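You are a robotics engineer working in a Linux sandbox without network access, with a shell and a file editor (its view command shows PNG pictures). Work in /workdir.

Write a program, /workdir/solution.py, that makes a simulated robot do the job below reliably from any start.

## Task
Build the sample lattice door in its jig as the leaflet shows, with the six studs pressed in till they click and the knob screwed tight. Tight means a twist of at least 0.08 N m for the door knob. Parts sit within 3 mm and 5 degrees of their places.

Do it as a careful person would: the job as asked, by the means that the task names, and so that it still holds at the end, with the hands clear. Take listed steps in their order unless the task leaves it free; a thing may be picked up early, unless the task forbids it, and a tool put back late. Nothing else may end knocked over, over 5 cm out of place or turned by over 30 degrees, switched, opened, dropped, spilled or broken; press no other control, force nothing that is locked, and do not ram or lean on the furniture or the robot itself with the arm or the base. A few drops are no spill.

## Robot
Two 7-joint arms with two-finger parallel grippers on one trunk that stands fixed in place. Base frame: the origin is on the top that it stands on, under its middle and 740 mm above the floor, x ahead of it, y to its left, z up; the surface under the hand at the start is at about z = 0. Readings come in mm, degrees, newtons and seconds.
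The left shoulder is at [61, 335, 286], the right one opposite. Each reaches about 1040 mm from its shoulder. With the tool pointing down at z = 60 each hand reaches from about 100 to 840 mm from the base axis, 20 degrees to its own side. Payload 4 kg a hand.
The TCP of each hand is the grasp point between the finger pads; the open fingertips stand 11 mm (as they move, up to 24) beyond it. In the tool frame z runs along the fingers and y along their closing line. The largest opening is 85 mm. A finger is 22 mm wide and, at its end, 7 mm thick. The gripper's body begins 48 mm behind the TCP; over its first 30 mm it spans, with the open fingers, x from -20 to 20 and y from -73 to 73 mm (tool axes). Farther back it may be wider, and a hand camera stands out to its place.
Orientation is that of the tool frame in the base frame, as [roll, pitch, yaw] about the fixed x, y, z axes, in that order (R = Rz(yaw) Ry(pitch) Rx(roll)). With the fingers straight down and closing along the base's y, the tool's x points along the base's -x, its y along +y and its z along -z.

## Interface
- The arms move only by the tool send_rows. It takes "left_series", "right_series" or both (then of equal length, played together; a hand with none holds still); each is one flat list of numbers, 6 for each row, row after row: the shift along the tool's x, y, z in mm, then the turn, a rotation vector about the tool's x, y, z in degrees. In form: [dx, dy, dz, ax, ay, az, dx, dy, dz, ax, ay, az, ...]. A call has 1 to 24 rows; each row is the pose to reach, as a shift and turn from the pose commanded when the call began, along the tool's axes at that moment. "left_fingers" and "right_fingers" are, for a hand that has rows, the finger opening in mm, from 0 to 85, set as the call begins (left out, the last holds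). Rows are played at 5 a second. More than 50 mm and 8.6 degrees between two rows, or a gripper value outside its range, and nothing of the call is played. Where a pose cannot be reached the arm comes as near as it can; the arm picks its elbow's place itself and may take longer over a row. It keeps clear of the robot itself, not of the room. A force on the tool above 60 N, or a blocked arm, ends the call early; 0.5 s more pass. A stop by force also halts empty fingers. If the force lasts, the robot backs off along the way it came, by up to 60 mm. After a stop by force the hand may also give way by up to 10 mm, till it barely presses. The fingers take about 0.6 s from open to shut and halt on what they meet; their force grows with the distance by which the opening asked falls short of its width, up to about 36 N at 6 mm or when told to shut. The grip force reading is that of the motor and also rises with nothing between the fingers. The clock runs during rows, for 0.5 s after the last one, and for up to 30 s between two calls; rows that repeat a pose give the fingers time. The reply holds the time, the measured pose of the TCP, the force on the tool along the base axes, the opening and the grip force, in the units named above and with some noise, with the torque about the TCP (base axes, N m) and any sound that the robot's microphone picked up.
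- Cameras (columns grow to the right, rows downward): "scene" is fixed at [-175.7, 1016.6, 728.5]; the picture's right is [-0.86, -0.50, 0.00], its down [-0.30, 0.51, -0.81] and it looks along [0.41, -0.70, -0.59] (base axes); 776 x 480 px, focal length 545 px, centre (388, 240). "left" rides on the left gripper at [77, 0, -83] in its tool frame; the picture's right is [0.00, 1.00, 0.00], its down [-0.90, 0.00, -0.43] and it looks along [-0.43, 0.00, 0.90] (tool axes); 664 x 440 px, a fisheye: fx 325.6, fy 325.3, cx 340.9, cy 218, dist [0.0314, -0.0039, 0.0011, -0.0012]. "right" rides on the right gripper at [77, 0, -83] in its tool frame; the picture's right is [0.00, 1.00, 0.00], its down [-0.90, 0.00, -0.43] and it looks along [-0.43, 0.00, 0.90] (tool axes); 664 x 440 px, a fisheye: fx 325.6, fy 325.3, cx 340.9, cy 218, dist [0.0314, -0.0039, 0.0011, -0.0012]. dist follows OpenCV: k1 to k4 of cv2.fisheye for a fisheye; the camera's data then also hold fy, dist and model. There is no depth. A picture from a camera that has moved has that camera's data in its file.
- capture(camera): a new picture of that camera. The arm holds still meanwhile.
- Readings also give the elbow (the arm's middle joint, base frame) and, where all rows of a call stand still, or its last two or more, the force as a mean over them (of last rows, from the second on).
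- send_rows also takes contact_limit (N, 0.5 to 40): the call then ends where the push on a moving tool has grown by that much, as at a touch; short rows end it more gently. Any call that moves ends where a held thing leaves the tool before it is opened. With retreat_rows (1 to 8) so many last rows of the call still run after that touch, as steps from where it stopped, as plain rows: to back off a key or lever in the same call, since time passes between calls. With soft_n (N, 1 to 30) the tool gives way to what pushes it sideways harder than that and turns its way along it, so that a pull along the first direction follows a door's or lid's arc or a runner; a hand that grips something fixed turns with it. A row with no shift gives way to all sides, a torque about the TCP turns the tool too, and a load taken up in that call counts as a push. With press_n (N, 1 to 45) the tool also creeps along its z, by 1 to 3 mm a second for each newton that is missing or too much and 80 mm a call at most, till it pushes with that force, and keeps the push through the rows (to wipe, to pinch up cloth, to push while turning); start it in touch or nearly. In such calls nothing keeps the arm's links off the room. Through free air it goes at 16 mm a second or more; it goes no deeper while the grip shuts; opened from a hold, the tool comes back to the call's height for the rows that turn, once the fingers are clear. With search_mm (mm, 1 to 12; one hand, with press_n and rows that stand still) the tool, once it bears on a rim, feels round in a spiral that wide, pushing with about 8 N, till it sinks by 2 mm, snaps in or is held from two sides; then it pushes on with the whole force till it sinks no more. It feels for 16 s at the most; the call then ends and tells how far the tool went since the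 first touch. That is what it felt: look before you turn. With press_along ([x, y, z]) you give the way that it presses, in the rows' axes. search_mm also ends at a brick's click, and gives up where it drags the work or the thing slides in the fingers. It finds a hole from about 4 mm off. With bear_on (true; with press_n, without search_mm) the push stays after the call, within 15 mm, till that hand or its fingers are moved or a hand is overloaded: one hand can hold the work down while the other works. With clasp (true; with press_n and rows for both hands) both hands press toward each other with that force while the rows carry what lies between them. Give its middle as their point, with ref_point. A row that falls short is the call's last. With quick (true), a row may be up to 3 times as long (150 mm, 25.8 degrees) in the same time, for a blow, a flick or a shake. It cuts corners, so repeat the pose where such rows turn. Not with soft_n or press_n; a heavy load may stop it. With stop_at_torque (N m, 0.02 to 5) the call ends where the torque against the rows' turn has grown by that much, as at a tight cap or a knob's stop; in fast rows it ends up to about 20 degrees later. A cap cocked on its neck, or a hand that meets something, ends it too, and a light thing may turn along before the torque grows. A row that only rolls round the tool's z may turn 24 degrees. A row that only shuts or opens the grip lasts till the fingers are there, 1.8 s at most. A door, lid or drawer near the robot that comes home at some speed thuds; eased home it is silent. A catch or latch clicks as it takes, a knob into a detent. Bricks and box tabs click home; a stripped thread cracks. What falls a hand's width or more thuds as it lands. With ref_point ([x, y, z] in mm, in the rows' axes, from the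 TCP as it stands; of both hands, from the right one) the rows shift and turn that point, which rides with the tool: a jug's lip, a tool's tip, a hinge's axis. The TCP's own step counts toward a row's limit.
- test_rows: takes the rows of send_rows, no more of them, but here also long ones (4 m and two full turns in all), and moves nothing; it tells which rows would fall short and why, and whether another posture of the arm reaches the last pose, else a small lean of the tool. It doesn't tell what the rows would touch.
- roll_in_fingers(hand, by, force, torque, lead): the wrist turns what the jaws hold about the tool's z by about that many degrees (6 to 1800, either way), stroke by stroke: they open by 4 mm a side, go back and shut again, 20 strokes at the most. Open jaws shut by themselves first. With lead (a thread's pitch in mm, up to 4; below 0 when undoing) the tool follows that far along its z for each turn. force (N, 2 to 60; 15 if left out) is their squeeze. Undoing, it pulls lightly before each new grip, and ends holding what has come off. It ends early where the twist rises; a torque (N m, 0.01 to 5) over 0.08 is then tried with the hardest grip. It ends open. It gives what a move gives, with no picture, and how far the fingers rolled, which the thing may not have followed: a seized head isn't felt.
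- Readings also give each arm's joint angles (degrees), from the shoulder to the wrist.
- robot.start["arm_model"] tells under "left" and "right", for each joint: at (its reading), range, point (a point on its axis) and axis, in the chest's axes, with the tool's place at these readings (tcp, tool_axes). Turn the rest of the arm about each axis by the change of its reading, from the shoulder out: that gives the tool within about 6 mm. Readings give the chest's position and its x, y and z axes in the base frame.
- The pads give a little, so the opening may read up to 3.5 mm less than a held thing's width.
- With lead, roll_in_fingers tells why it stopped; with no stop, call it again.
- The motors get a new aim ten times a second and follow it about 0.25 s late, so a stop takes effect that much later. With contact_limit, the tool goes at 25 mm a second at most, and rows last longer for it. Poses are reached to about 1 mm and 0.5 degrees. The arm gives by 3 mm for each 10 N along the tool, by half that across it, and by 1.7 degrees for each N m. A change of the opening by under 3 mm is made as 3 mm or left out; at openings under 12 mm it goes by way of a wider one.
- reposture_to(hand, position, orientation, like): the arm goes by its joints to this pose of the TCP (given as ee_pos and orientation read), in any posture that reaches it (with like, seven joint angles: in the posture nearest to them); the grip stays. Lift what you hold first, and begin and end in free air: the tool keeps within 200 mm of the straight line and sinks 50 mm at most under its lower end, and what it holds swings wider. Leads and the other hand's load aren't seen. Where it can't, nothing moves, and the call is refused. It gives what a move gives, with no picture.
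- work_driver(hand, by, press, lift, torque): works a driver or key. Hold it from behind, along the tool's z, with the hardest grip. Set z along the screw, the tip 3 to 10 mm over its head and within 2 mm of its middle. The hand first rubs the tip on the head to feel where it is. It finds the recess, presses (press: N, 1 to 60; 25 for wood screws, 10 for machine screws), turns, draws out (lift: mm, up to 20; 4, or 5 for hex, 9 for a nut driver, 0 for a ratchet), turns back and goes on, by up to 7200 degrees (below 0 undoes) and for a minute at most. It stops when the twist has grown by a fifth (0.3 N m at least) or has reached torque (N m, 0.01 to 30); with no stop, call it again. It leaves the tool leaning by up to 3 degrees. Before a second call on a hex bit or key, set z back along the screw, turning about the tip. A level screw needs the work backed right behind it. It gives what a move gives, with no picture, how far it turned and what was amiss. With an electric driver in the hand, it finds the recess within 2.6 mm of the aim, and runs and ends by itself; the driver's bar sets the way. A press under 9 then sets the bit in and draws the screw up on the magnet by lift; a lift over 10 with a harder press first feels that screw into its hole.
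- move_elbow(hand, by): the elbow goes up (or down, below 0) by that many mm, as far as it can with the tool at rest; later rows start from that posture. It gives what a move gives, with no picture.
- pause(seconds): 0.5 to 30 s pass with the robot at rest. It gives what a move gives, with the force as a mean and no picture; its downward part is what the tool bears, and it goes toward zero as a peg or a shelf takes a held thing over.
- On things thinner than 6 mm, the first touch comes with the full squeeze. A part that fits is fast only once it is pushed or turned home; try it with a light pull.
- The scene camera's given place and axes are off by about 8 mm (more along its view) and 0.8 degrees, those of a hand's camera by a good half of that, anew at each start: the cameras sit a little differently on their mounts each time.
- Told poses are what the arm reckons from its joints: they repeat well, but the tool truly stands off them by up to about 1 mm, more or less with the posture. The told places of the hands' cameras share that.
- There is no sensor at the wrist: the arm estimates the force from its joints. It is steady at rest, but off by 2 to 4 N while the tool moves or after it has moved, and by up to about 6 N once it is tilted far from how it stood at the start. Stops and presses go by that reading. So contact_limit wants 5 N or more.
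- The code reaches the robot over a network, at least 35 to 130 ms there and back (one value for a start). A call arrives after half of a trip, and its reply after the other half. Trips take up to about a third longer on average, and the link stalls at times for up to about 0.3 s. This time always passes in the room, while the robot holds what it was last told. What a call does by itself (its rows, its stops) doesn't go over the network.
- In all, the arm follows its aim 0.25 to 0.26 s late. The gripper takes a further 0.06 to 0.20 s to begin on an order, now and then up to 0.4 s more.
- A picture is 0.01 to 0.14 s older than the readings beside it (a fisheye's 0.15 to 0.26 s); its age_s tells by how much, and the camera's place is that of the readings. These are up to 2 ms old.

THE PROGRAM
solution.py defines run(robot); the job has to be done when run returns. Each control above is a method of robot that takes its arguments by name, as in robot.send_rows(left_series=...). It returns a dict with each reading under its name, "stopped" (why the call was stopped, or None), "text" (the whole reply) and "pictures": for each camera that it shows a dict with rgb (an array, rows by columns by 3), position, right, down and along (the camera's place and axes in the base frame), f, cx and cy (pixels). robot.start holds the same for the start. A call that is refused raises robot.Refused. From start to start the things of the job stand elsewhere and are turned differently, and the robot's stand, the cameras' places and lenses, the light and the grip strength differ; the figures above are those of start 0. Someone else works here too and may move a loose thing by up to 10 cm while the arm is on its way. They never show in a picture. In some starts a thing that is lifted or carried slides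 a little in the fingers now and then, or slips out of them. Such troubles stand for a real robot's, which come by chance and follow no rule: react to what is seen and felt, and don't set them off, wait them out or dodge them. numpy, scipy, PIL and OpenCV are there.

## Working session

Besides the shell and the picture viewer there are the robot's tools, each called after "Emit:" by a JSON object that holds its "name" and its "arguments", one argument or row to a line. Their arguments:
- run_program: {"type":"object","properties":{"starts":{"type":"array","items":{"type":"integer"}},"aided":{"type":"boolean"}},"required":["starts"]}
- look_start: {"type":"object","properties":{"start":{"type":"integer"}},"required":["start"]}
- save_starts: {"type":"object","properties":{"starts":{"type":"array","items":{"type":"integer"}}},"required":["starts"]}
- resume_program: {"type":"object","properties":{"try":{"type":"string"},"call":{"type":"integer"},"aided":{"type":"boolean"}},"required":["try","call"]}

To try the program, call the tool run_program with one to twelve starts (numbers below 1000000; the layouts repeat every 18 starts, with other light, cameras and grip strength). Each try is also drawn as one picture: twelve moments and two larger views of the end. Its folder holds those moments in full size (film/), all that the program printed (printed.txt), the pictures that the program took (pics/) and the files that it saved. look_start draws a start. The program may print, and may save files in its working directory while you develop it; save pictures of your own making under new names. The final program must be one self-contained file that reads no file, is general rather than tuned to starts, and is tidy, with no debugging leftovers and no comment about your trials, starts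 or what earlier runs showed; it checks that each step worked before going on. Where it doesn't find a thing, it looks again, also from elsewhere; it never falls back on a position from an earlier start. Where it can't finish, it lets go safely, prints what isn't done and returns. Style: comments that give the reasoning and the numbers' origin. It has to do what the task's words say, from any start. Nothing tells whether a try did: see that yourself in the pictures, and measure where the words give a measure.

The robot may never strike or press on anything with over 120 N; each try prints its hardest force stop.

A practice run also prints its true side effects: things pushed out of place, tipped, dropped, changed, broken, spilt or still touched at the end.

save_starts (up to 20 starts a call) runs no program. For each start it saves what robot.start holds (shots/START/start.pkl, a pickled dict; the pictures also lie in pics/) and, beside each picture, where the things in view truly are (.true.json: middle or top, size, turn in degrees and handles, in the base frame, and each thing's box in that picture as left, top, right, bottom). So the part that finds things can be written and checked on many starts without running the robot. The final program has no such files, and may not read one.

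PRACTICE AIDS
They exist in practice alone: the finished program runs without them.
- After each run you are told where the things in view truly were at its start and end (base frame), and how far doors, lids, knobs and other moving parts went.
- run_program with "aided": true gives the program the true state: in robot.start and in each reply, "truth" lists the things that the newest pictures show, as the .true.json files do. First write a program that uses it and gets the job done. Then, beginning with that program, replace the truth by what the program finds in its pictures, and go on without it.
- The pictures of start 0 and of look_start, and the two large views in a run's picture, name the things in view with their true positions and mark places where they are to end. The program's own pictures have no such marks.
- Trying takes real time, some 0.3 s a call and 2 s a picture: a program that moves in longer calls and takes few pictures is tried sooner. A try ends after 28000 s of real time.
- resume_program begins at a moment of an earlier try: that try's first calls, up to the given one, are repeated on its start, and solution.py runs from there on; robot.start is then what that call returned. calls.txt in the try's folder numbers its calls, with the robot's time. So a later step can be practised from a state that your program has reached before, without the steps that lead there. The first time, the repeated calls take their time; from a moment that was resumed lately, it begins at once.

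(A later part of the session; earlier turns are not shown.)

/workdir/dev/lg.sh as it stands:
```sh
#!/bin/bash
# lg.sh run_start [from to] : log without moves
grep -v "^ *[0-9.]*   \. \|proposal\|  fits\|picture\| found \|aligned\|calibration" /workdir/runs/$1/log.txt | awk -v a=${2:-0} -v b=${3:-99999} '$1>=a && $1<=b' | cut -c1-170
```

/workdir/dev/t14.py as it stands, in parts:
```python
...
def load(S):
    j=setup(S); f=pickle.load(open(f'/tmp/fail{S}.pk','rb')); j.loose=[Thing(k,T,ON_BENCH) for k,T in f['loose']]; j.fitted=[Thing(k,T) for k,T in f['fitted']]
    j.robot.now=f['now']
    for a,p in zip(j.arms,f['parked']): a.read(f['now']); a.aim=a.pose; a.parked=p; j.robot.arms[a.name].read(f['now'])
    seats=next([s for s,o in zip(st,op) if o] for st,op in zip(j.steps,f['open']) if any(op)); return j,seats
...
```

```bash
cd /workdir && cat src/h_planning.py
```

```text
# ---------------------------------------------------------------------------
# Choosing an arm, a grasp and a way
# ---------------------------------------------------------------------------

CARRY = 55.0  # a carried thing's underside: the pressed studs' heads are the highest things, at 44 mm
STAND_OFF, SPARE = 70.0, 16.0  # in a hand-over: how far back a hand waits, and how much wider than the part it opens

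# Per kind: its width where it is taken, the fingertips' height above its underside, and the places along it
# where the pads bear on plain wood.  The tips keep above the jig's fences (stiles), the ledges (rails) and
# the frame (panels).
HOLDS = {"hinge stile": (28, 8, (0, 25, -15, 45, 65)), "lock stile": (28, 8, (0, 25, -15, 45, 65, -85)),
         "kick rail": (28, 12, (0, 20, -20, 38, -38, 65, -65)), "lock rail": (28, 12, (0, 20, -20, 38, -38, 65, -65)),
         "head rail": (28, 12, (0, 20, -20, 38, -38, 65, -65)),
         "muntin": (16, 3, (0, 14, -14, 28, -28, 42, -42)), "panel": (29.6, 10, (0, 18, -18)),
         "long bar": (10, 2.5, (0, 21, -21, 43, -43, 66, -66, 86, -86)),
         "short bar": (10, 2.5, (0, 41, -41, 58, -58)), "knob": (24, 15, (0,))}


class Grasp:
    """The tool's pose in a thing's frame, with the lower corner of the fingertips at the given height.

    With a roll the hand comes down leaning sideways (`taking`); the closing pads then square the thing up.
    frame: the one that the other measures are given in, for a thing that lies on a slant.
    """

    def __init__(self, width, tips, x=0.0, y=0.0, turn=0.0, pitch=0.0, cost=0.0, roll=0.0, frame=at()):
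        self.width, self.cost, self.up = width, cost + abs(pitch) / 2 + 2.5 * abs(roll), frame[:3, 2]
        tip = frame @ flat(x, y, turn, tips + 11 * abs(math.sin(math.radians(pitch))))
        self.pose, self.taking = (tip @ rx(lean) @ DOWN @ ry(pitch) @ at(z=-fingertip(width)) for lean in (0, roll))

    def covers(self, along, within=9):
        """Whether this point of a lying stud's axis comes to lie between the pads, that near to their middle."""
        x, _, z = apply(inverse(self.taking), (along, 0, 7))
        return abs(x) < within and z < fingertip(self.width) - 1.5


def stud_grasp(way, shift, turn, pitch=0.0, roll=0.0, higher=0.0):
    """A lying stud held by its "head", "shank" or "ends", that far off the pads' middle; None if that can't hold."""
    skew = abs((turn + 45) % 90 - 45)
    # The head is so nearly a ball that it may be taken well askew.
    width, middle, cost = {"head": (13.6 + skew / 16, 4, 0), "shank": (5.6, -14, 50), "ends": (27, -2.1, 30)}[way]
    x, y, _ = apply(flat(middle, 0, turn), (shift, 0, 0))
    tips = 1.3 + higher + (width / 2 + 10) * abs(math.sin(math.radians(roll)))
    grasp = Grasp(width, tips, x, y, turn, pitch, cost + skew + abs(shift) + 8 * higher, roll)
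    holds = {"head": grasp.covers(4), "shank": grasp.covers(-7), "ends": grasp.covers(11) and grasp.covers(-15, 12.5)}[way]
    clear = hand_solids(round(width + 6)).along(grasp.taking).gap(solids(SHAPES["stud"].boxes)) > 0.8
    return grasp if holds and clear else None


@functools.lru_cache(None)
def odd_stud_grasps():
    """Many more holds, spread at random, for a stud that lies close to a wall or at the end of the reach."""
    random, grasps = np.random.default_rng(0), []
    for count in range(3000):
        skew, pitch, roll, shift = random.uniform(-1, 1, 4) * (1, 50, 10, 1) * (1, *random.integers(0, 2, 2), 1)
        turn = 180 * random.integers(2)
        grasps.append(stud_grasp("head", 12 * shift, turn + 44 * skew, pitch, roll))
        if count % 2:
            grasps += [stud_grasp("ends", 10 * shift, turn + 90 + 28 * skew, pitch / 2),
                       stud_grasp("shank", 2 * shift, turn + 8 * skew, pitch / 4)]
        if count % 6 == 0:  # for one in a groove beside the jig's pads, which are 4 mm high
            grasps += [stud_grasp("ends", 10 * shift, turn + 90 + 20 * skew, higher=4),
                       stud_grasp("head", 10 * shift, turn + 44 * skew, higher=4)]
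    return [grasp for grasp in grasps if grasp]


def rolled_grasps(kind, roll):
    """Holds on a wooden part that has rolled over, square to those of its faces that stand nearly upright."""
    grasps = []
    for face, x in itertools.product((90, 180, -90), HOLDS[kind][2]):
        slant, boxes = abs((roll - face + 180) % 360 - 180), boxes_round(rx(face), SHAPES[kind].boxes)
        sections = [boxes[(boxes[:, 0, 0] < x + half) & (boxes[:, 0, 1] > x - half), 1:] for half in (3, 13)]
        middle, whole = ((section.min((0, 2)), section.max((0, 2))) for section in sections)
        # Only where the part is the same all along the pads, with no pin or shoulder between them.
        if slant < 55 and np.allclose(middle, whole):
            (left, bottom), (right, top) = whole
            grasps += [Grasp(round(right - left, 1), bottom + part * (top - bottom), x, (left + right) / 2, turn, pitch,
                             abs(x) / 3 + 40 * part + slant / 2, frame=shape_of(kind, roll).axis @ rx(-face))
                       for part in (0.25, 0.45, 0.6) for turn in (0, 180) for pitch in (0, 20, -20, 40, -40)]
    return grasps


@functools.lru_cache(None)
def grasps_for(kind, roll, to_fit):
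    """to_fit: the thing goes straight into the door, and not just to a handier spot on the bench."""
    # A lying stud or knob is taken leaning toward its head, so that the camera is on top once it hangs
    # upright.  The pads cover the head's straight part and leave 8 mm or more of the shank free.
    if kind == "stud" and to_fit:
        return [Grasp(13.6, 1.3, x, pitch=-lean, cost=lean / 2) for x, lean in ((5.4, 18), (2.0, 30), (-0.3, 45))]
    if kind == "knob" and roll and to_fit:
        return [Grasp(24, 4, x, pitch=-lean, cost=lean / 2) for x, lean in ((6, 18), (4, 30), (2, 45))]
    if kind == "stud":
        return list(filter(None, (stud_grasp("head", shift, turn, pitch) for shift in (0, -6, 6, -10, 10)
                                  for turn in (0, 180) for pitch in (0, 20, -20, 40, -40, 55, -55))))
    if roll and kind != "knob":
        return rolled_grasps(kind, roll)
    width, tips, places = (24, 4, (5,)) if roll else HOLDS[kind]
    turns = range(0, 360, 30) if kind == "knob" and not roll else (0, 180)
    leans = [(pitch, 0) for pitch in (0, 10, -10, 20, -20, 32, -32, 45, -45)] + [(0, 10), (0, -10)] * (width > 25)
    grasps = [Grasp(width, tips, x, 0, turn, pitch, abs(x) / 3, lean) for x in places for turn in turns for pitch, lean in leans]
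    if kind == "panel" and not to_fit:
        grasps += [Grasp(63.6, 8, 0, 0, turn + 90, pitch, 10, lean) for turn in turns for pitch, lean in leans]
    return grasps


class Plan:
    def __init__(self, arm, thing, grasp, opening, goal):
        self.arm, self.thing, self.grasp, self.opening, self.goal = arm, thing, grasp, opening, goal
        self.pick, self.place = thing.pose @ grasp.taking, goal @ grasp.pose
        self.near_pick = at(*thing.pose[:3, :3] @ grasp.up * 22) @ self.pick
        self.over_pick = raised(self.pick, max(25, CARRY - thing.corners[:, 2].min()))
        self.over_place = raised(self.place, max(0, CARRY - thing.moved(goal).corners[:, 2].min()))
        self.as_picked = self.in_hand = inverse(grasp.pose)
        self.carried = hand_solids(grasp.width) + solids(thing.shape.boxes, self.in_hand, 2)
        self.wide = max(50, opening)  # the fingers open wide for a look between them
        self.approach = self.seat = None


class Planner(Bench):
    def __init__(self, robot):
        super().__init__(robot)
        self.setbacks = collections.Counter()  # how often an arm has failed with a grasp
        self.ways = {}  # the approaches that have been worked out since anything last moved

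    def strain(self, arm, pose, opening, obstacles, least, up=np.array([0, 0, 1])):
        """What it costs to come down to this pose: more near a thing or a joint's limit; None if it can't be done."""
        ease = min(arm.ease(pose), arm.ease(raised(pose, 50)))
        if ease < 2.5:
            return None
        hand = hand_solids(opening).along([pose, at(*25 * up) @ pose, raised(pose, 55)])
        gap = hand.gap(obstacles, 4)
        if gap < least or hand.gap(BENCH, 2) < 0.5:
            return None
        return 4 * (4 - gap) + max(0, 12 - ease)

    def options(self, thing, goals, grasps):
        """The plans whose two ends are in reach and clear, the easiest first."""
        things = solids_of(other for other in self.things if other is not thing)
        options = []
        for arm in self.arms:
            obstacles = arm.fixtures + arm.column + things
            for grasp in grasps:
                pick = thing.pose @ grasp.taking
                # 6 mm on either side of the thing, or 3 mm where its neighbours leave no more.
                for spare in (12, 6):
                    picking = self.strain(arm, pick, grasp.width + spare, obstacles, 1, thing.pose[:3, :3] @ grasp.up)
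                    if picking is not None:
                        break
                else:
                    continue
                way = step_between(arm.pose, pick)
                picking += (grasp.cost + 2 * (12 - spare) + length(way[:3]) / 60 + length(way[3:]) / 25
                            + 12 * (not self.other(arm).parked) + 20 * self.setbacks[arm, grasp])
                for goal in goals:
                    placing = self.strain(arm, goal @ grasp.pose, grasp.width + 4, obstacles, 0.1)
                    if placing is not None:
                        turning = length(step_between(pick, goal @ grasp.pose)[3:]) / 12
                        options.append((picking + placing / 2 + turning, Plan(arm, thing, grasp, grasp.width + spare, goal)))
        return sorted(options, key=lambda option: option[0])

    def ways_to(self, plan, from_here):
        """The approaches after which the arm also gets down to the thing."""
        arm = plan.arm
        key = arm, plan.pick.tobytes(), from_here
        if key not in self.ways:
            self.ways[key] = [approach for approach in self.approaches(arm, plan.over_pick, plan.wide, from_here)
                              if arm.follow(approach[2], rows_between(plan.over_pick, plan.pick))]
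        return self.ways[key]

    def passable(self, plan, from_here):
        """Whether the arm gets there, down and up, over to the goal and down again, all within its joints' ranges."""
        arm = plan.arm
        obstacles = self.obstacles(arm, plan.thing)
        for plan.approach in self.ways_to(plan, from_here):
            over = arm.route(plan.approach[2], plan.over_pick, plan.over_place, plan.carried, obstacles)
            down = over and arm.follow(over[1], rows_between(plan.over_place, plan.place))
            if down and arm.links(down[-1]).gap(obstacles) > 0:
                return True
        return False

    def first_passable(self, options, tries=16, from_here=True):
        within_reach = (plan for _, plan in options[:6 * tries] if self.ways_to(plan, from_here))
        return next((plan for plan in itertools.islice(within_reach, tries) if self.passable(plan, from_here)), None)

    def free_spots(self, thing, near):
        """Poses on the bench where the thing would lie 30 mm clear of all else, nearest first; then those with 14 mm."""
        others = solids_of(other for other in self.things if other is not thing)
        others += MAST + self.room + self.arms[0].column + self.arms[1].column
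        spots = apply(self.jig.pose, grid_of(np.arange(-480, 541, 60), np.arange(-280, 301, 20), (0,)))
        tight = []
        for spot, yaw in itertools.product(sorted(spots, key=lambda spot: length(spot - near)), range(0, 360, 45)):
            pose = flat(*spot[:2], yaw_of(self.jig.pose) + yaw)
            x, y, _ = apply(inverse(self.jig.pose) @ pose, thing.moved(at()).corners).T
            gap = solids(thing.shape.boxes, pose).gap(others, 31) if x.min() > -515 and y.min() > -350 else 0
            if gap > 30:
                yield pose
            elif gap > 14:
                tight.append(pose)
        yield from tight

    def takers(self, thing):
        """The grasps with which some arm can lift the thing from where it lies, the best first."""
        options = self.options(thing, [thing.pose], grasps_for(thing.kind, thing.roll, False))
        if thing.kind == "stud" and (not options or options[0][0] > 50):
            options = sorted(options + self.options(thing, [thing.pose], odd_stud_grasps()), key=lambda option: option[0])
        return list(dict.fromkeys(plan.grasp for _, plan in options))[:30]

    def plan_by_way_of_bench(self, thing, goals):
        """A plan that lays the thing down where some arm can take it as the door needs it."""
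        takers = self.takers(thing)
        spots = self.free_spots(thing, (thing.place + goals[0][:3, 3]) / 2)
        self.loose.remove(thing)
        try:
            # The nearest few dozen spots and headings first, the easiest of them foremost; then farther ones.
            for _ in range(12 * bool(takers)):
                stops = []
                for spot in itertools.islice(spots, 48):
                    onward = self.options(thing.moved(spot), goals, grasps_for(thing.kind, thing.roll, True)[:44])
                    there = onward and self.options(thing, [spot], takers)
                    if there:
                        stops.append((there[0][0] + 2 * onward[0][0], there, onward))
                for _, there, onward in sorted(stops, key=lambda stop: stop[0])[:8]:
                    plan = self.first_passable(onward, 3, False) and self.first_passable(there, 4)
                    if plan:
                        return plan
        finally:
            self.loose.append(thing)
        return None

    def plan_to_lay_down(self, plan, goals=()):
        """A plan that takes the held thing to a free spot; with goals, to one from which it can go on to them.  Or None."""
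        arm, thing = plan.arm, plan.thing
        fixed, obstacles = arm.fixtures + arm.column + solids_of(self.things), self.obstacles(arm)
        plans = (Plan(arm, thing, plan.grasp, plan.opening, spot) for spot in self.free_spots(thing, arm.pose[:3, 3])
                 if self.strain(arm, spot @ plan.grasp.pose, plan.grasp.width + 8, fixed, 1) is not None
                 and (not goals or self.options(thing.moved(spot), goals, grasps_for(thing.kind, 0, True)[:44])))
        for aside in itertools.islice(plans, 60):
            route = arm.route(arm.joints, arm.aim, aside.over_place, aside.carried, obstacles)
            if route and arm.follow(route[1], rows_between(aside.over_place, aside.place)):
                return aside
        return None

    def meetings(self, plan, grasp):
        """Poses between the arms for the held part's upright frame, with both hands at ease; the easiest first."""
        arms, options = (plan.arm, self.other(plan.arm)), []
        # Neither hand is to point upward.  Lying level, a hand needs 130 mm to pass over the door.
        spots = grid_of((300, 380, 460, 540), (-120, 0, 120), (130, 190, 280))
        for roll, yaw in itertools.product(range(0, 360, 15), range(0, 360, 30)):
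            turn = rz(yaw) @ rx(roll)
            tools = turn @ inverse(plan.thing.shape.axis) @ plan.grasp.pose, turn @ grasp.pose
            for spot in spots if max(tool[2, 2] for tool in tools) < 0.1 else ():
                ease = min(arm.ease(at(*spot) @ tool @ at(z=-away)) for arm, tool in zip(arms, tools) for away in (0, STAND_OFF))
                if ease > 12:
                    turning = length(step_between(plan.arm.pose, tools[0])[3:])
                    options.append((spot[2] / 5 + max(0, 35 - ease) + turning / 8, at(*spot) @ turn))
        return [pose for _, pose in sorted(options, key=lambda option: option[0])]

    def plan_to_hand_over(self, plan):
        """A plan that holds the part up for the other hand, and that hand's plan to take it by its true sides; or None."""
        giver, taker, thing = plan.arm, self.other(plan.arm), plan.thing
        obstacles, back = self.obstacles(giver), inverse(thing.shape.axis)
        fixed = BENCH + MAST + self.room + giver.column + taker.column + solids_of(self.things, 7)

        def sweep(grasp):
            return hand_solids(grasp.width + SPARE).along([grasp.pose @ at(z=-away) for away in (0, 30, STAND_OFF)])

        giving = sweep(plan.grasp).along(back)
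        grasps = (grasp for grasp in sorted(grasps_for(thing.kind, 0, True), key=lambda grasp: grasp.cost)
                  if giving.gap(sweep(grasp)) > 5)
        for grasp in itertools.islice(grasps, 12):
            both = giving + sweep(grasp) + solids(SHAPES[thing.kind].boxes)
            clear = [pose for pose in self.meetings(plan, grasp) if both.along(pose).gap(fixed) > 5]
            # The easiest few are much alike, and may all fail for the same reason.
            for pose in clear[:12:3] + clear[12::1 + len(clear) // 12]:
                holding = Plan(giver, thing, plan.grasp, plan.opening, pose @ back)
                taking = Plan(taker, Thing(thing.kind, pose), grasp, grasp.width + SPARE, pose)
                route, waiting = giver.route(giver.joints, giver.aim, holding.place, plan.carried, obstacles), taking.pick @ at(z=-STAND_OFF)
                there = route and giver.links(route[1]) + plan.carried.along(holding.place)
                approach = route and next(self.approaches(taker, waiting, taking.opening, False, there), None)
                if approach and taker.follow(approach[2], rows_between(waiting, taking.pick)):
                    return holding, taking
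        return None

    def way_out(self, thing):
        """A shift along the bench that takes a hemmed-in part to where the fingers fit beside it, or None."""
        others = solids_of(other for other in self.things if other is not thing) + self.room + MAST
        body, start = solids(thing.shape.boxes), thing.pose
        allowed = np.minimum(0, body.along(start).gaps(others, 1) - 1)
        for distance, bearing in itertools.product((15, 30, 50), range(0, 360, 45)):
            shift = at(*apply(rz(yaw_of(start) + bearing), (distance, 0, 0)))
            if (body.along(rows_between(start, shift @ start, 5)).gaps(others, 1) >= allowed).all():
                thing.pose = shift @ start
                takers, thing.pose = self.takers(thing), start
                if len(takers) > 3:
                    return shift
        return None
```

```bash
cd /workdir && cat dev/t44.py; grep -E "picture" runs/020_start31/log.txt | awk '$1>800 && $1<900'; bash dev/lg.sh 020_start31 0 320 | cut -c1-150 | head -40; grep " found " runs/020_start31/log.txt
```

```text
from lib import *
run=sys.argv[1]; P=run_pictures(run)
save('p.png',tile([P[int(n)-1]().rgb for n in sys.argv[2:]],2))
 801.7   picture 66 left
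 805.9   picture 67 left
 825.8   picture 68 left
 865.1   picture 69 left
 896.4   picture 70 left
  40.1 mounts [-1.7 -1.3  7.   0.2  0.1 -0.3] [0. 0. 0. 0. 0. 0.] [325.1 220.7   0. ]
 117.8 mounts [-1.7 -1.4  7.   0.2  0.1 -0.3] [ 0.6  2.8 -3.6  0.2 -0.1 -0.1] [325.3 220.7   0. ]
 126.5 mounts [-1.2 -1.5  6.5  0.2  0.1 -0.4] [ 0.3  3.  -3.6  0.2 -0.  -0.3] [325.2 220.7   0.2]
 218.5 PLAN lock stile left seat [482.   31.8  -0.1] [29.2 -0.  33.9] 13.33
 243.2 inspected lock stile 0 [ 1.1 -0.6 -0.  -0.4 -0.2 -0. ] 0.69 11.07
 254.6 gripped 0.68 [-0.7  1.1 -0.6 -0.1 -0.2  0.2]
 271.0 in hand [0.01, -0.04, 0.12, -0.01, -0.13, -0.02] 0.66 0.51
 272.8 in hand [0.03, -0.09, 0.11, -0.04, -0.14, 0.0] 0.68 -0.15
 275.8 lowered 0.67
 285.2 touched -0.95 0
 313.4 touched -1.65 0
 314.6 PLAN hinge stile left seat [478.6 531.3   0.5] [-0.  -0.  32.4] 0.0
 126.5 found hinge stile [477.9 530.7   0.7] 90.7 0.71 0
 126.5 found lock stile [481.8  32.1   0.1] -89.2 0.67 0
 126.5 found rack [427.8 552.7   0.6] -90.0 0.62 0
 126.5 found head rail [291.  444.5   0.6] 16.2 0.69 0
 126.5 found lock rail [304.9 520.4   1. ] -0.1 0.7 0
 126.5 found kick rail [359.1 651.8   0.9] 91.6 0.7 0
 126.5 found panel [ 328.  -268.3    0.2] 87.0 0.71 0
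 126.5 found panel [ 121.2 -234.    -0.1] 23.1 0.69 0
 126.5 found muntin [ 82.5 479.5  -0.2] 71.0 0.76 0
 126.5 found long bar [376.5 -86.   -0.4] -90.6 0.61 0
 126.5 found long bar [ 591.1 -165.2   -0.4] 71.1 0.46 0
 126.5 found short bar [137.4 105.1   0.1] -80.7 0.69 0
 126.5 found short bar [ 268.5 -150.5    0.1] 84.3 0.67 0
 126.5 found short bar [276.3 -52.1   0.2] 8.4 0.65 0
 126.5 found stud [563.3 556.    0.3] 178.7 0.71 0
 126.5 found stud [578.8 684.8  -0. ] 8.7 0.68 0
 126.5 found stud [254.5 699.    0. ] 68.6 0.64 0
 126.5 found stud [562.7 459.6   0.1] -30.0 0.66 0
 126.5 found stud [230.7 631.7   0.2] 37.5 0.63 0
 126.5 found knob [ 415.1 -109.     0.4] -89.9 0.75 0
 218.5 found stud [629.1 504.9   0. ] -116.9 0.68 0
```

View /workdir/runs/020_start31/film.png

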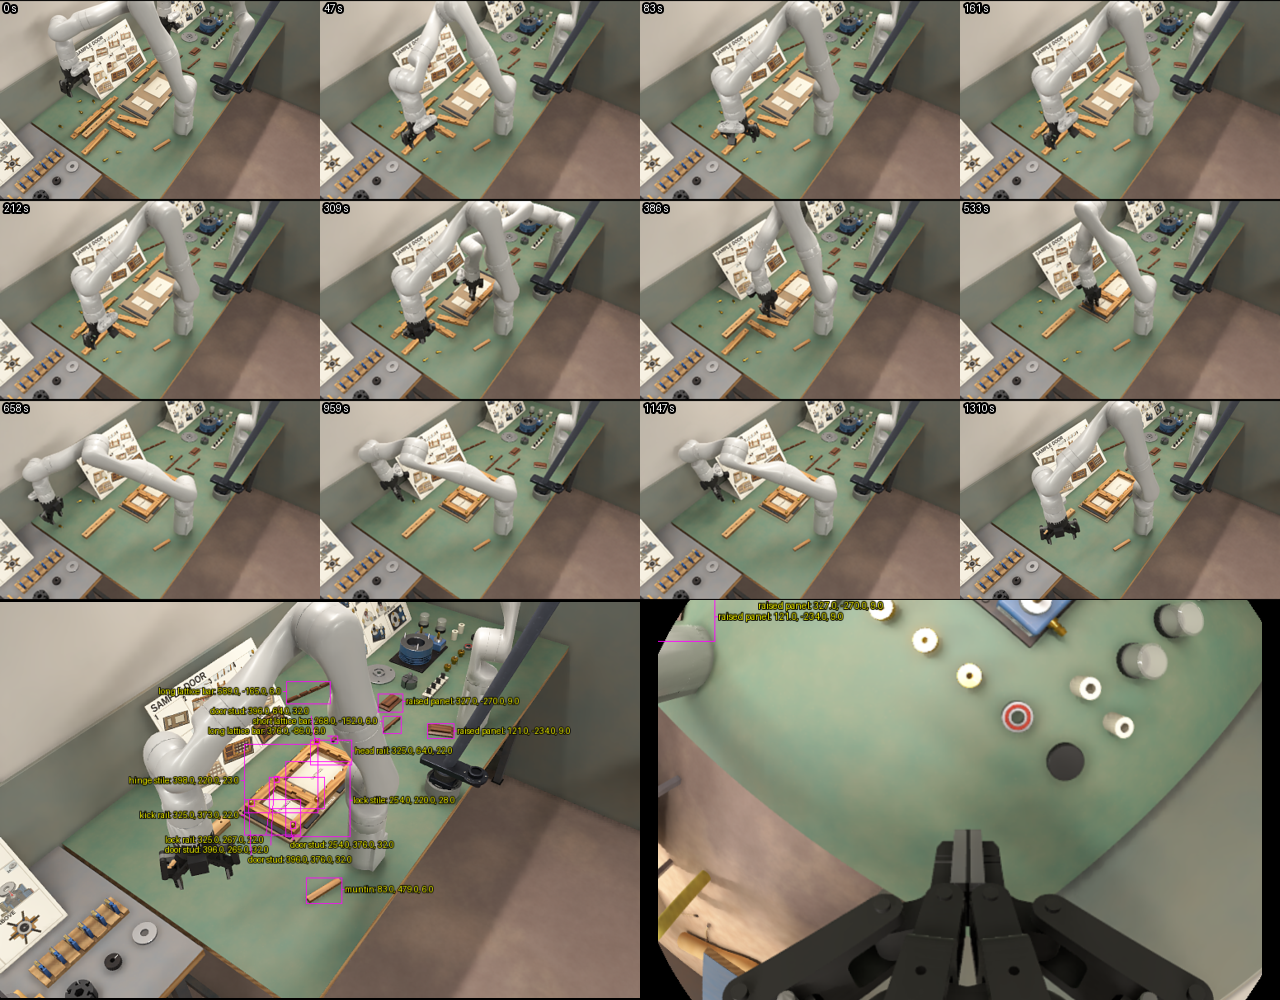

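```bash
cd /workdir/dev && python3 t44.py 020_start31 67 68 69 70; cd ..; cat src/e_solids.py; python3 - <<'E'
import pickle,numpy as np
np.set_printoptions(precision=1,suppress=True)
s=pickle.load(open('runs/020_start31/state.pk','rb')); print(s['leaflet'])
E
```

```text
# ---------------------------------------------------------------------------
# Keeping clear of things
# ---------------------------------------------------------------------------

class Solids:
    """Oriented boxes: their middles' poses and their half sizes."""

    def __init__(self, poses=(), halves=()):
        self.poses, self.halves = np.reshape(poses, (-1, 4, 4)), np.reshape(halves, (-1, 3))

    def __add__(self, other):
        return Solids(np.concatenate([self.poses, other.poses]), np.concatenate([self.halves, other.halves]))

    def along(self, poses):
        """A copy at each of the poses."""
        poses = np.reshape(poses, (-1, 1, 4, 4))
        return Solids(poses @ self.poses, np.tile(self.halves, (len(poses), 1)))

    def extents(self):
        return (np.abs(self.poses[:, :3, :3]) @ self.halves[..., None])[..., 0]

    def gaps(self, other, enough=6.0):
        """For each of the other's boxes its distance by separating axes; below 0 where they overlap."""
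        middles, theirs = self.poses[:, :3, 3], other.poses[:, :3, 3]
        low, high = (middles - self.extents).min(0, initial=np.inf), (middles + self.extents).max(0, initial=-np.inf)
        near = np.flatnonzero(((theirs + other.extents + enough > low) & (theirs - other.extents - enough < high)).all(1))
        i, j = np.nonzero((np.abs(middles[:, None] - theirs[near])
                           < self.extents[:, None] + other.extents[near] + enough).all(2))
        j = near[j]
        a, b = self.poses[i, :3, :3], other.poses[j, :3, :3]
        rows_a, rows_b = a.transpose(0, 2, 1), b.transpose(0, 2, 1)
        crossed = np.cross(rows_a[:, :, None], rows_b[:, None]).reshape(-1, 9, 3)
        axes = unit(np.concatenate([rows_a, rows_b, crossed], 1))
        along = (np.abs(axes @ (middles[i] - theirs[j])[..., None]) - np.abs(axes @ a) @ self.halves[i, :, None]
                 - np.abs(axes @ b) @ other.halves[j, :, None])[..., 0]
        gaps = np.full(len(theirs), float(enough))
        np.minimum.at(gaps, j, np.where(length(axes) > 0.5, along, -np.inf).max(1, initial=-np.inf))
        return gaps

    def gap(self, other, enough=6.0):
        return self.gaps(other, enough).min(initial=enough)

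    def tops(self, points):
        """The height of the highest box over each of the points; 0 where there is only the bench."""
        tops = np.zeros(points.shape[:-1])
        for pose, half, extent in zip(self.poses, self.halves, self.extents):
            within = (np.abs((points[..., :2] - pose[:2, 3]) @ pose[:2, :3]) < half).all(-1)
            tops[within] = np.maximum(tops[within], pose[2, 3] + extent[2])
        return tops


def solids(boxes, pose=at(), margin=0.0):
    boxes = as_boxes(boxes)
    return Solids([pose @ at(*middle) for middle in boxes.mean(2)], np.diff(boxes)[..., 0] / 2 + margin)


def solids_of(things, margin=0.0):
    return sum((solids(thing.shape.boxes, thing.pose, margin) for thing in things), Solids())


def rod(start, end, radius):
    """An eight-sided prism round a cylinder, made of four boxes."""
    axis = unit(end - start)
    pose = at(*(start + end) / 2)
    pose[:3, 2], pose[:3, 0] = axis, unit(np.cross(axis, (0.6, 0.8, 0.01)))
    pose[:3, 1] = np.cross(axis, pose[:3, 0])
    return Solids([pose @ rz(45 * k) for k in range(4)], [(radius, 0.42 * radius, length(end - start) / 2)] * 4)


@functools.lru_cache(None)
def hand_solids(opening):
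    """The hand in the tool frame: fingers, a block on its back, the camera, the camera's module, the wrist."""
    fingers = finger_boxes(opening)
    return (solids(fingers[[0, 1, 6, 7]]) + solids(fingers[[2, 3, 4, 8, 9, 10]], margin=2)
            + solids([(-56, 100, -18, 18, -120, -78), (0, 82, -46, 46, -160, -136)], margin=4)
            + rod(np.array([0, 0, -70]), np.array([0, 0, -170]), 42)
            + rod(np.array([0, 0, -170]), np.array([0, 0, -350]), 52))


def fixtures(jig, leaflet):
    """What stands round the jig, as measured from it with the cameras, with some room to spare."""
    sheet = (0, 60, -8, 297)
    walls = [(-2000, 2000, 415, 900, 0, 2000), (1220, 1700, -2000, 2000, 0, 2000)]
    neighbours = [(556, 680, 60, 180, 0, 15), (608, 665, -28, 28, 0, 45), (582, 740, -100, -68, 0, 25),
                  (690, 1100, -170, 200, 0, 100), (-1100, -580, -100, 200, 0, 35), (-1100, -680, -100, 200, 0, 100)]
    their_leaflets = [(605, 1200, *sheet), (-1200, -595, *sheet)]
    return (solids([(-210, 210, *sheet)], leaflet, 6) + solids(walls, jig, 12) + solids(neighbours, jig, 6)
            + solids(their_leaflets, jig @ at(y=205) @ LEAFLET_ON_STAND, 10))


BENCH = solids([(-2000, 2000, -2000, 2000, -100, 0)])
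# The camera mast between the arms: its foot with a bracket, and the pole that leans back from it.
MAST = solids([(-130, 46, -46, 46, 0, 70), (-130, 70, -30, 30, 70, 140), (-300, 25, -25, 25, 140, 1200)], margin=12)
[[ -0.    0.9   0.5 532.4]
 [ -1.   -0.   -0.  215.6]
 [ -0.   -0.5   0.9   5.8]
 [  0.    0.    0.    1. ]]
```

View /workdir/pics/p.png

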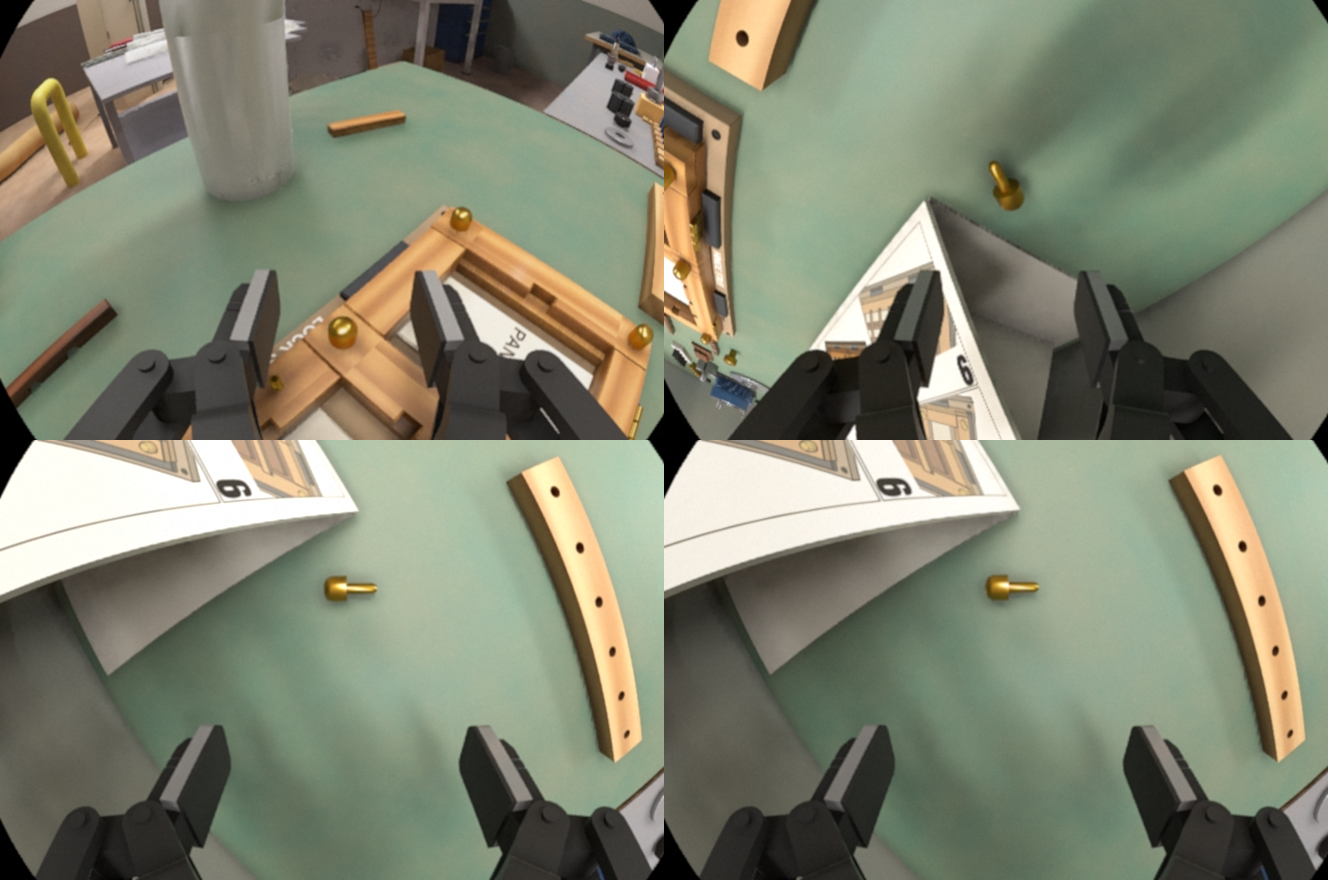

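```bash
cd /workdir && cat src/f_arms.py && cat src/a_geometry.py | sed -n 1,94p
```

```text
# ---------------------------------------------------------------------------
# The arms
# ---------------------------------------------------------------------------

class Mishap(Exception):
    """A step did not go as planned; the job goes on from what is seen next."""


def rows_between(start, end, shift=46.0, turn=8.2):
    """A straight way in rows of at most that shift and turn (the robot allows 50 mm and 8.6 degrees)."""
    step = step_between(start, end)
    count = max(1, math.ceil(max(length(step[:3]) / shift, length(step[3:]) / turn)))
    return [stepped(start, step * (i + 1) / count) for i in range(count)]


class Arm:
    def __init__(self, robot, name):
        self.robot, self.name = robot, name
        self.outward = 1 if name == "left" else -1
        model, chest = robot.start["arm_model"][name], at(*robot.start["chest position"])
        chest[:3, :3] = np.transpose(robot.start["chest axes"])
        self.zero, self.limits = np.array(model["at"]), np.array(model["range"], float)
        self.limits[5, 0] = 11  # through a straight wrist the arm would flip into a posture that is hard to leave
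        self.points, self.axes = apply(chest, model["point"]), unit(np.array(model["axis"]) @ chest[:3, :3].T)
        self.tool = at(*model["tcp"])
        self.tool[:3, :3] = np.transpose(model["tool_axes"])
        self.tool = chest @ self.tool
        self.shoulder = np.r_[self.points[0, :2], self.points[1, 2]]
        self.upper, self.fore = length(self.points[[3, 5]] - self.points[[1, 3]])
        self.hand = length(self.tool[:3, 3] - self.points[5])
        self.column = rod(self.shoulder * (1, 1, 0), self.shoulder + (0, 0, 50), 48 + 10)
        self.opening = 85
        # The task: a hand camera sits some 5 mm (more along its view) and half a degree off its told place.
        self.mount = Frame(at(), (4, 4, 9, 0.5, 0.5, 0.5))
        self.parked, self.rest, self.clicks = False, None, 0
        self.read(robot.start)
        self.aim = self.lately = self.pose
        self.camera = inverse(self.pose) @ camera_pose(robot.start["pictures"][name])

    # --- Readings and motion

    def read(self, reply):
        self.pose = at(*reply[f"{self.name}_ee_pos"])
        self.pose[:3, :3] = Rotation.from_euler("xyz", reply[f"{self.name}_orientation"], degrees=True).as_matrix()
        self.joints = np.array(reply[f"{self.name}_joint angles"], float)
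        self.width = reply[f"{self.name}_grip_width"]
        self.text, self.stopped = reply["text"], reply["stopped"]
        self.clicks += any(sound in self.text.partition("heard")[2] for sound in ("snap", "click"))
        self.reply = reply  # DBG

    def play(self, rows, opening=None, **options):
        """Play these poses, and tell whether they ran to their end."""
        if opening is not None:
            options[f"{self.name}_fingers"], self.opening = float(opening), opening
        rows = [row for start, end in zip([self.aim] + rows, rows) for row in rows_between(start, end, 49.0, 8.5)]
        for first in range(0, len(rows), 24):
            way = [self.aim] + rows[first:first + 24]
            series = [float(value) for row in way[1:] for value in step_between(self.aim, row)]
            self.read(self.robot.send_rows(**{f"{self.name}_series": series}, **options))
            # Whatever stops the arm has happened some two rows earlier.
            self.lately = way[max(0, np.argmin([length((row - self.pose)[:3, 3]) for row in way]) - 2)]
            self.aim = way[-1]
            trace_move(self, self.aim, options)  # DBG
            # Rows count from the robot's own aim, which a stop, a press or a limit changes unasked.
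            if self.stopped or "press_n" in options or length(self.pose[:3, 3] - self.aim[:3, 3]) > 6:
                self.aim = self.pose
            if self.stopped:
                break
        return not self.stopped

    def move(self, goal, shift=46.0, **options):
        """Straight to the goal; the repeated row lets the arm, which is 0.25 s late, come to rest."""
        return self.play(rows_between(self.aim, goal, shift) + [goal], **options)

    def glide(self, rows, **options):
        """Rows through free air, where nothing should stop the arm."""
        if not self.play(rows + rows[-1:], **options):
            raise Mishap(f"the {self.name} arm was stopped: {self.stopped}")

    def arrive(self, goal, shift=46.0, within=0.8, **options):
        """Go straight to a pose in free air, and correct what the arm is still off when it has come to rest."""
        self.glide(rows_between(self.aim, goal, shift), **options)
        for attempt in range(4):
            miss = step_between(self.pose, goal)
            if max(length(miss[:3]), 1.5 * length(miss[3:])) < within:
                return
            self.aim = self.pose if attempt % 2 else self.aim
            self.glide(rows_between(self.aim, goal))
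        if length(self.pose[:3, 3] - goal[:3, 3]) > within + 1.5:
            raise Mishap(f"the {self.name} arm does not get to its goal")

    def press(self, force, rows):
        """Play the rows while pushing straight down."""
        self.play(rows, press_n=float(force), press_along=[float(value) for value in -self.aim[2, :3]])

    def rub(self, force, centre, reach):
        """Press lightly and go round in a widening spiral, so that a part drops in as it passes its place."""
        rows = []
        for i in range(24):
            radius, angle = reach * min(1, (i + 3) / 12) * (i < 22), i * 2 * math.pi / 7
            sway = flat(radius * math.cos(angle), radius * math.sin(angle), radius / 4 * math.sin(i * 1.4))
            rows.append(at(*centre) @ sway @ at(*-centre) @ self.aim)
        self.press(force, rows)

    def lift(self, height, shift=15.0, **options):
        self.glide(rows_between(self.aim, raised(self.aim, height), shift), **options)

    def set_fingers(self, opening):
        self.play([self.aim], opening)

    def picture(self):
        picture = Picture(self.robot.capture(camera=self.name)["pictures"][self.name], self.mount, self.width)
        self.pose = picture.told @ inverse(self.camera)
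        trace_picture(self, picture)  # DBG
        return picture

    def take_posture(self, joints):
        """Aloft, change over to this posture by the joints: a turn in rows also swings the elbow down sideways."""
        if np.abs(joints - self.joints).max() > 12:
            pose = self.chain(joints)[0]
            self.read(self.robot.reposture_to(
                hand=self.name, position=pose[:3, 3].tolist(), like=joints.tolist(),
                orientation=Rotation.from_matrix(pose[:3, :3]).as_euler("xyz", degrees=True).tolist()))
            self.aim = self.pose
            trace_move(self, pose, {"posture": joints.round().tolist()})  # DBG

    # --- Kinematics, from the robot's own arm model

    def chain(self, joints):
        """The tool's pose, and each joint's point and axis, at these readings."""
        turns = Rotation.from_rotvec(self.axes * (joints - self.zero)[:, None], degrees=True).as_matrix()
        pose, points, axes = at(), [], []
        for point, axis, turn in zip(self.points, self.axes, turns):
            points.append(apply(pose, point))
            axes.append(pose[:3, :3] @ axis)
            pose[:3, :3] = pose[:3, :3] @ turn
            pose[:3, 3] = points[-1] - pose[:3, :3] @ point
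        return pose @ self.tool, np.array(points), np.array(axes)

    def links(self, joints):
        """Upper arm and forearm, 50 mm thick round their axes, with 10 mm to spare."""
        points = self.chain(joints)[1]
        return sum((rod(a - 40 * unit(b - a), b + 40 * unit(b - a), 60) for a, b in (points[[1, 3]], points[[3, 5]])),
                   Solids())

    def body(self, joints):
        return self.links(joints) + hand_solids(85).along([self.chain(joints)[0] @ rz(turn) for turn in range(0, 360, 60)])

    def present(self):
        return self.links(self.joints) + hand_solids(round(self.width)).along(self.pose)

    def ease(self, pose):
        """Degrees left to the elbow's and the wrist's limits at this pose, with the elbow up."""
        wrist = pose[:3, 3] - self.hand * pose[:3, 2] - self.shoulder
        cosine = (wrist @ wrist - self.upper ** 2 - self.fore ** 2) / (2 * self.upper * self.fore)
        elbow = math.acos(np.clip(cosine, -1, 1))
        slope = math.atan2(wrist[2], length(wrist[:2])) - math.atan2(self.upper * math.sin(elbow),
                                                                     self.fore + self.upper * cosine)
        forearm = np.r_[unit(wrist[:2]) * math.cos(slope), math.sin(slope)]
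        bend = math.degrees(math.acos(np.clip(forearm @ pose[:3, 2], -1, 1)))
        # Nearly stretched, and with the wrist nearly straight, the arm can't move every way.
        return min(self.limits[3, 1] - math.degrees(elbow), math.degrees(elbow) - 12, self.limits[5, 1] - bend, bend - 15)

    def follow(self, joints, rows, care=1.0):
        """The postures in which the robot plays these rows (it takes the least joint motion), or None."""
        postures = []
        for row in rows:
            before = joints
            for _ in range(3):
                pose, points, axes = self.chain(joints)
                error = np.r_[(row - pose)[:3, 3] / 1000, Rotation.from_matrix((row @ inverse(pose))[:3, :3]).as_rotvec()]
                jacobian = np.hstack([np.cross(axes, pose[:3, 3] - points) / 1000, axes]).T
                joints = joints + np.degrees(
                    jacobian.T @ np.linalg.solve(jacobian @ jacobian.T + 1e-5 * np.eye(6), error))
            spare, had = (np.minimum(q - self.limits[:, 0], self.limits[:, 1] - q) for q in (joints, before))
            # The joints about the arm's length turn out up to some 10 degrees off this forecast.
            if length(error) > 0.005 or np.abs(joints - before).max() > 30 or (
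                    (spare < np.multiply(care, (10, 5, 10, 1.5, 10, 4, 12))) & (spare < had - 0.2)).any():
                return None
            postures.append(joints)
        return postures

    def polar(self, pose):
        """The pose as the wrist's bearing and distance, the TCP's height, and the tool's lean and twist."""
        wrist = pose[:3, 3] - self.hand * pose[:3, 2] - self.shoulder
        bearing = math.degrees(math.atan2(wrist[1], wrist[0]))
        local = rz(-bearing) @ pose
        lean = unit(np.array([local[1, 2], -local[0, 2], 0])) * math.degrees(math.acos(np.clip(-local[2, 2], -1, 1)))
        twist = yaw_of(stepped(at(), np.r_[0, 0, 0, -lean]) @ local)
        return np.array([bearing, length(wrist[:2]), pose[2, 3], lean[0], lean[1], twist])

    def from_polar(self, values):
        bearing, distance, height, lean_x, lean_y, twist = values
        wrist = flat(*self.shoulder[:2], bearing) @ at(distance)
        pose = stepped(wrist, np.array([0, 0, 0, lean_x, lean_y, 0])) @ rz(twist) @ DOWN @ at(z=self.hand)
        pose[2, 3] = height
        return pose

    def swing(self, corners, shift):
        """Rows through these polar corners, evenly spaced within the limits of a row."""
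        rows = []
        for start, end in zip(corners, corners[1:]):
            probes = [self.from_polar(start + (end - start) * part) for part in np.linspace(0, 1, 6)]
            steps = np.array([step_between(a, b) for a, b in zip(probes, probes[1:])])
            count = math.ceil(5 * max(length(steps[:, :3]).max() / shift, length(steps[:, 3:]).max() / 7.8))
            rows += [self.from_polar(start + (end - start) * (i + 1) / count) for i in range(count)]
        return rows

    def route(self, joints, start, end, carried, obstacles, shift=44.0, care=1.0):
        """Rows from start to end that touch nothing, and the posture they end in; None if there are none."""
        # Where it starts within the margin round a thing, it only has to get no nearer.
        everything = obstacles + self.column
        allowed, for_links = (np.minimum(0, body.gaps(others, 1) - 0.5) for body, others in (
            (carried.along(start), everything), (self.links(joints), obstacles)))
        if (carried.along(end).gaps(everything, 1) < allowed).any():
            return None
        a, goal = self.polar(start), self.polar(end)
        # The twist goes into the last joint, so only one way round may stay within its range.
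        twists = sorted((goal[5] + full for full in (-360, 0, 360)), key=lambda twist: abs(twist - a[5]))[:2]
        for twist in twists:
            b, failures = np.r_[goal[:5], twist], 0
            for corners in detours(a, b):
                rows = self.swing(corners, shift) + [end]
                if (carried.along(rows).gaps(everything, 1) < allowed).any():
                    continue
                postures = self.follow(joints, rows, care)
                if postures and (sum(map(self.links, postures[::-3]), Solids()).gaps(obstacles, 1) >= for_links).all():
                    return rows, postures[-1]
                failures += 1
                if failures == 4:
                    break
        return None

    def way_to(self, end, carried, obstacles, shift=44.0):
        """A route from where the arm is; if need be, one that uses up more of the joints' spare range."""
        routes = (self.route(self.joints, self.aim, end, carried, obstacles, shift, care) for care in (1.0, 0.3))
        return next(filter(None, routes), None)


def detours(a, b):
    """Ways between two polar poses, the plainest and lowest first."""
    yield [a, b]
    for rise, out in sorted(itertools.product((0, 50, 130, 220), (0, -90, 90, -180, 180)),
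                            key=lambda detour: 2.5 * detour[0] + abs(detour[1])):
        shift = np.array([0, out, rise, 0, 0, 0])
        yield [a, (a + b) / 2 + shift, b]
        yield [a, a + shift, b + shift, b]
        for part in (0.5, 1, 0):
            # Keep the heading on the way, and do all the turning at one spot.
            spot = (a + (b - a) * part + shift)[:3]
            yield [a] + [np.r_[spot, end[3:5], end[5] + end[0] - spot[0]] for end in (a, b)] + [b]
import collections
import contextlib
import copy
import functools
import itertools
import math

import cv2
import numpy as np
from scipy.spatial.transform import Rotation

HANDS = ("left", "right")


# ---------------------------------------------------------------------------
# Poses: 4x4 matrices, in mm and degrees
# ---------------------------------------------------------------------------

def at(x=0.0, y=0.0, z=0.0):
    pose = np.eye(4)
    pose[:3, 3] = x, y, z
    return pose


def about(axis, degrees):
    c, s = math.cos(math.radians(degrees)), math.sin(math.radians(degrees))
    i, j = (axis + 1) % 3, (axis + 2) % 3
    pose = np.eye(4)
    pose[i, i], pose[i, j], pose[j, i], pose[j, j] = c, -s, s, c
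    return pose


def rx(degrees):
    return about(0, degrees)


def ry(degrees):
    return about(1, degrees)


def rz(degrees):
    return about(2, degrees)


def flat(x, y, yaw, z=0.0):
    return at(x, y, z) @ rz(yaw)


def raised(pose, height):
    return at(z=height) @ pose


def yaw_of(pose):
    return math.degrees(math.atan2(pose[1, 0], pose[0, 0]))


def inverse(pose):
    back = np.eye(4)
    back[:3, :3] = pose[:3, :3].T
    back[:3, 3] = -pose[:3, :3].T @ pose[:3, 3]
    return back


def apply(pose, points):
    return np.asarray(points, float) @ pose[:3, :3].T + pose[:3, 3]


def step_between(start, end):
    """Shift and rotation vector from one pose to another, in the first one's axes."""
    change = inverse(start) @ end
    return np.r_[change[:3, 3], Rotation.from_matrix(change[:3, :3]).as_rotvec(degrees=True)]


def stepped(pose, step):
    change = at(*step[:3])
    change[:3, :3] = Rotation.from_rotvec(step[3:], degrees=True).as_matrix()
    return pose @ change


def length(vectors):
    return np.linalg.norm(vectors, axis=-1)


def unit(vectors):
    return vectors / np.maximum(length(vectors), 1e-9)[..., None]


def grid_of(*axes):
    """All combinations of the given values, one to a row."""
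    return np.stack(np.meshgrid(*axes, indexing="ij"), -1).reshape(-1, len(axes)).astype(float)


DOWN = rx(180)  # fingers down, the camera's side of the hand toward +x
```

```bash
cd /workdir && for s in 18 21 23 27 34 19 20 35 26 29 30; do echo "== $s"; grep -E "MISHAP|DROPPED|ROLLED|HAND-OVER|standing" runs/020_start$s/log.txt | cut -c1-150; echo "clicks: $(grep -c 'stud pressed.*True' runs/020_start$s/log.txt)  knob: $(grep -o 'rose to the torque[^]]*' runs/020_start$s/log.txt | cut -c1-80)"; done
```

```text
== 18
clicks: 6  knob: rose to the torque asked for'
== 21
 290.1 MISHAP the fingers met something on their way down to the hinge stile
clicks: 6  knob: rose to the torque asked for'
== 23
 195.5 MISHAP the fingers did not close on the stud as they should
clicks: 6  knob: rose to the torque asked for'
== 27
 482.6 MISHAP the stud has tipped in the fingers
1201.2 MISHAP the fingers did not close on the long bar as they should
1439.8 MISHAP the fingers did not close on the short bar as they should
clicks: 6  knob: rose to the torque asked for'
== 34
1459.0 MISHAP the short bar does not go into its place
clicks: 6  knob: rose to the torque asked for'
== 19
 208.6 MISHAP the fingers did not close on the stud as they should
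 611.6 MISHAP the fingers did not close on the stud as they should
clicks: 6  knob: rose to the torque asked for'
== 20
 568.6 MISHAP the fingers did not close on the stud as they should
1219.3 MISHAP the right arm was stopped: stopped in row 5 (right hand): the held thing left the tool; the commanded pose is now the measured one
1219.3 DROPPED knob [ 341.  -270.4   27.5]
1305.9 MISHAP the knob does not sit in its place
1373.2 MISHAP the knob does not sit in its place
clicks: 6  knob: rose to the torque asked for'
== 35
 552.7 MISHAP the left arm was stopped: stopped in row 5 (left hand): the held thing left the tool; the commanded pose is now the measured one
 552.7 DROPPED stud [604.1 162.6  27.5]
1073.6 MISHAP the right arm was stopped: stopped in row 5 (right hand): the held thing left the tool; the commanded pose is now the measured one
1073.6 DROPPED long bar [ 388.6 -458.9   27.3]
clicks: 6  knob: rose to the torque asked for'
== 26
 341.8 MISHAP the fingers met something on their way down to the lock rail
1188.2 MISHAP the long bar does not go into its place
clicks: 6  knob: rose to the torque asked for'
== 29
clicks: 6  knob: rose to the torque asked for'
== 30
 179.1 MISHAP the left arm was stopped: stopped in row 11 (left hand): the held thing left the tool; the commanded pose is now the measured one
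 179.1 DROPPED hinge stile [409.8 236.9  55. ]
 659.0 MISHAP no arm can take a hinge stile to its place
 668.5 MISHAP no arm can take a hinge stile to its place
 677.9 MISHAP no arm can take a hinge stile to its place
 686.8 MISHAP no arm can take a hinge stile to its place
 796.6 MISHAP no arm can take a hinge stile to its place
 796.6 PLAN hinge stile left ROLLED [438.2 242.4  -0.1] [-0.   0.8 36.4] 24.0
 910.0 HAND-OVER [399.2  86.1 130. ] [-19.2   0.   33.9]
 969.6 MISHAP the right arm was stopped: stopped in row 5 (right hand): the held thing left the tool; the commanded pose is now the measured one
 969.6 DROPPED hinge stile [482.5 101.   28.5]
1002.4 PLAN hinge stile right ROLLED [485.7 100.6   0.5] [-8.3  0.8 31.7] 20.0
1052.0 HAND-OVER [355.  152.4 280. ] [25.   0.  32.4]
1443.5 MISHAP there is no way for the stud
clicks: 6  knob: rose to the torque asked for'
```

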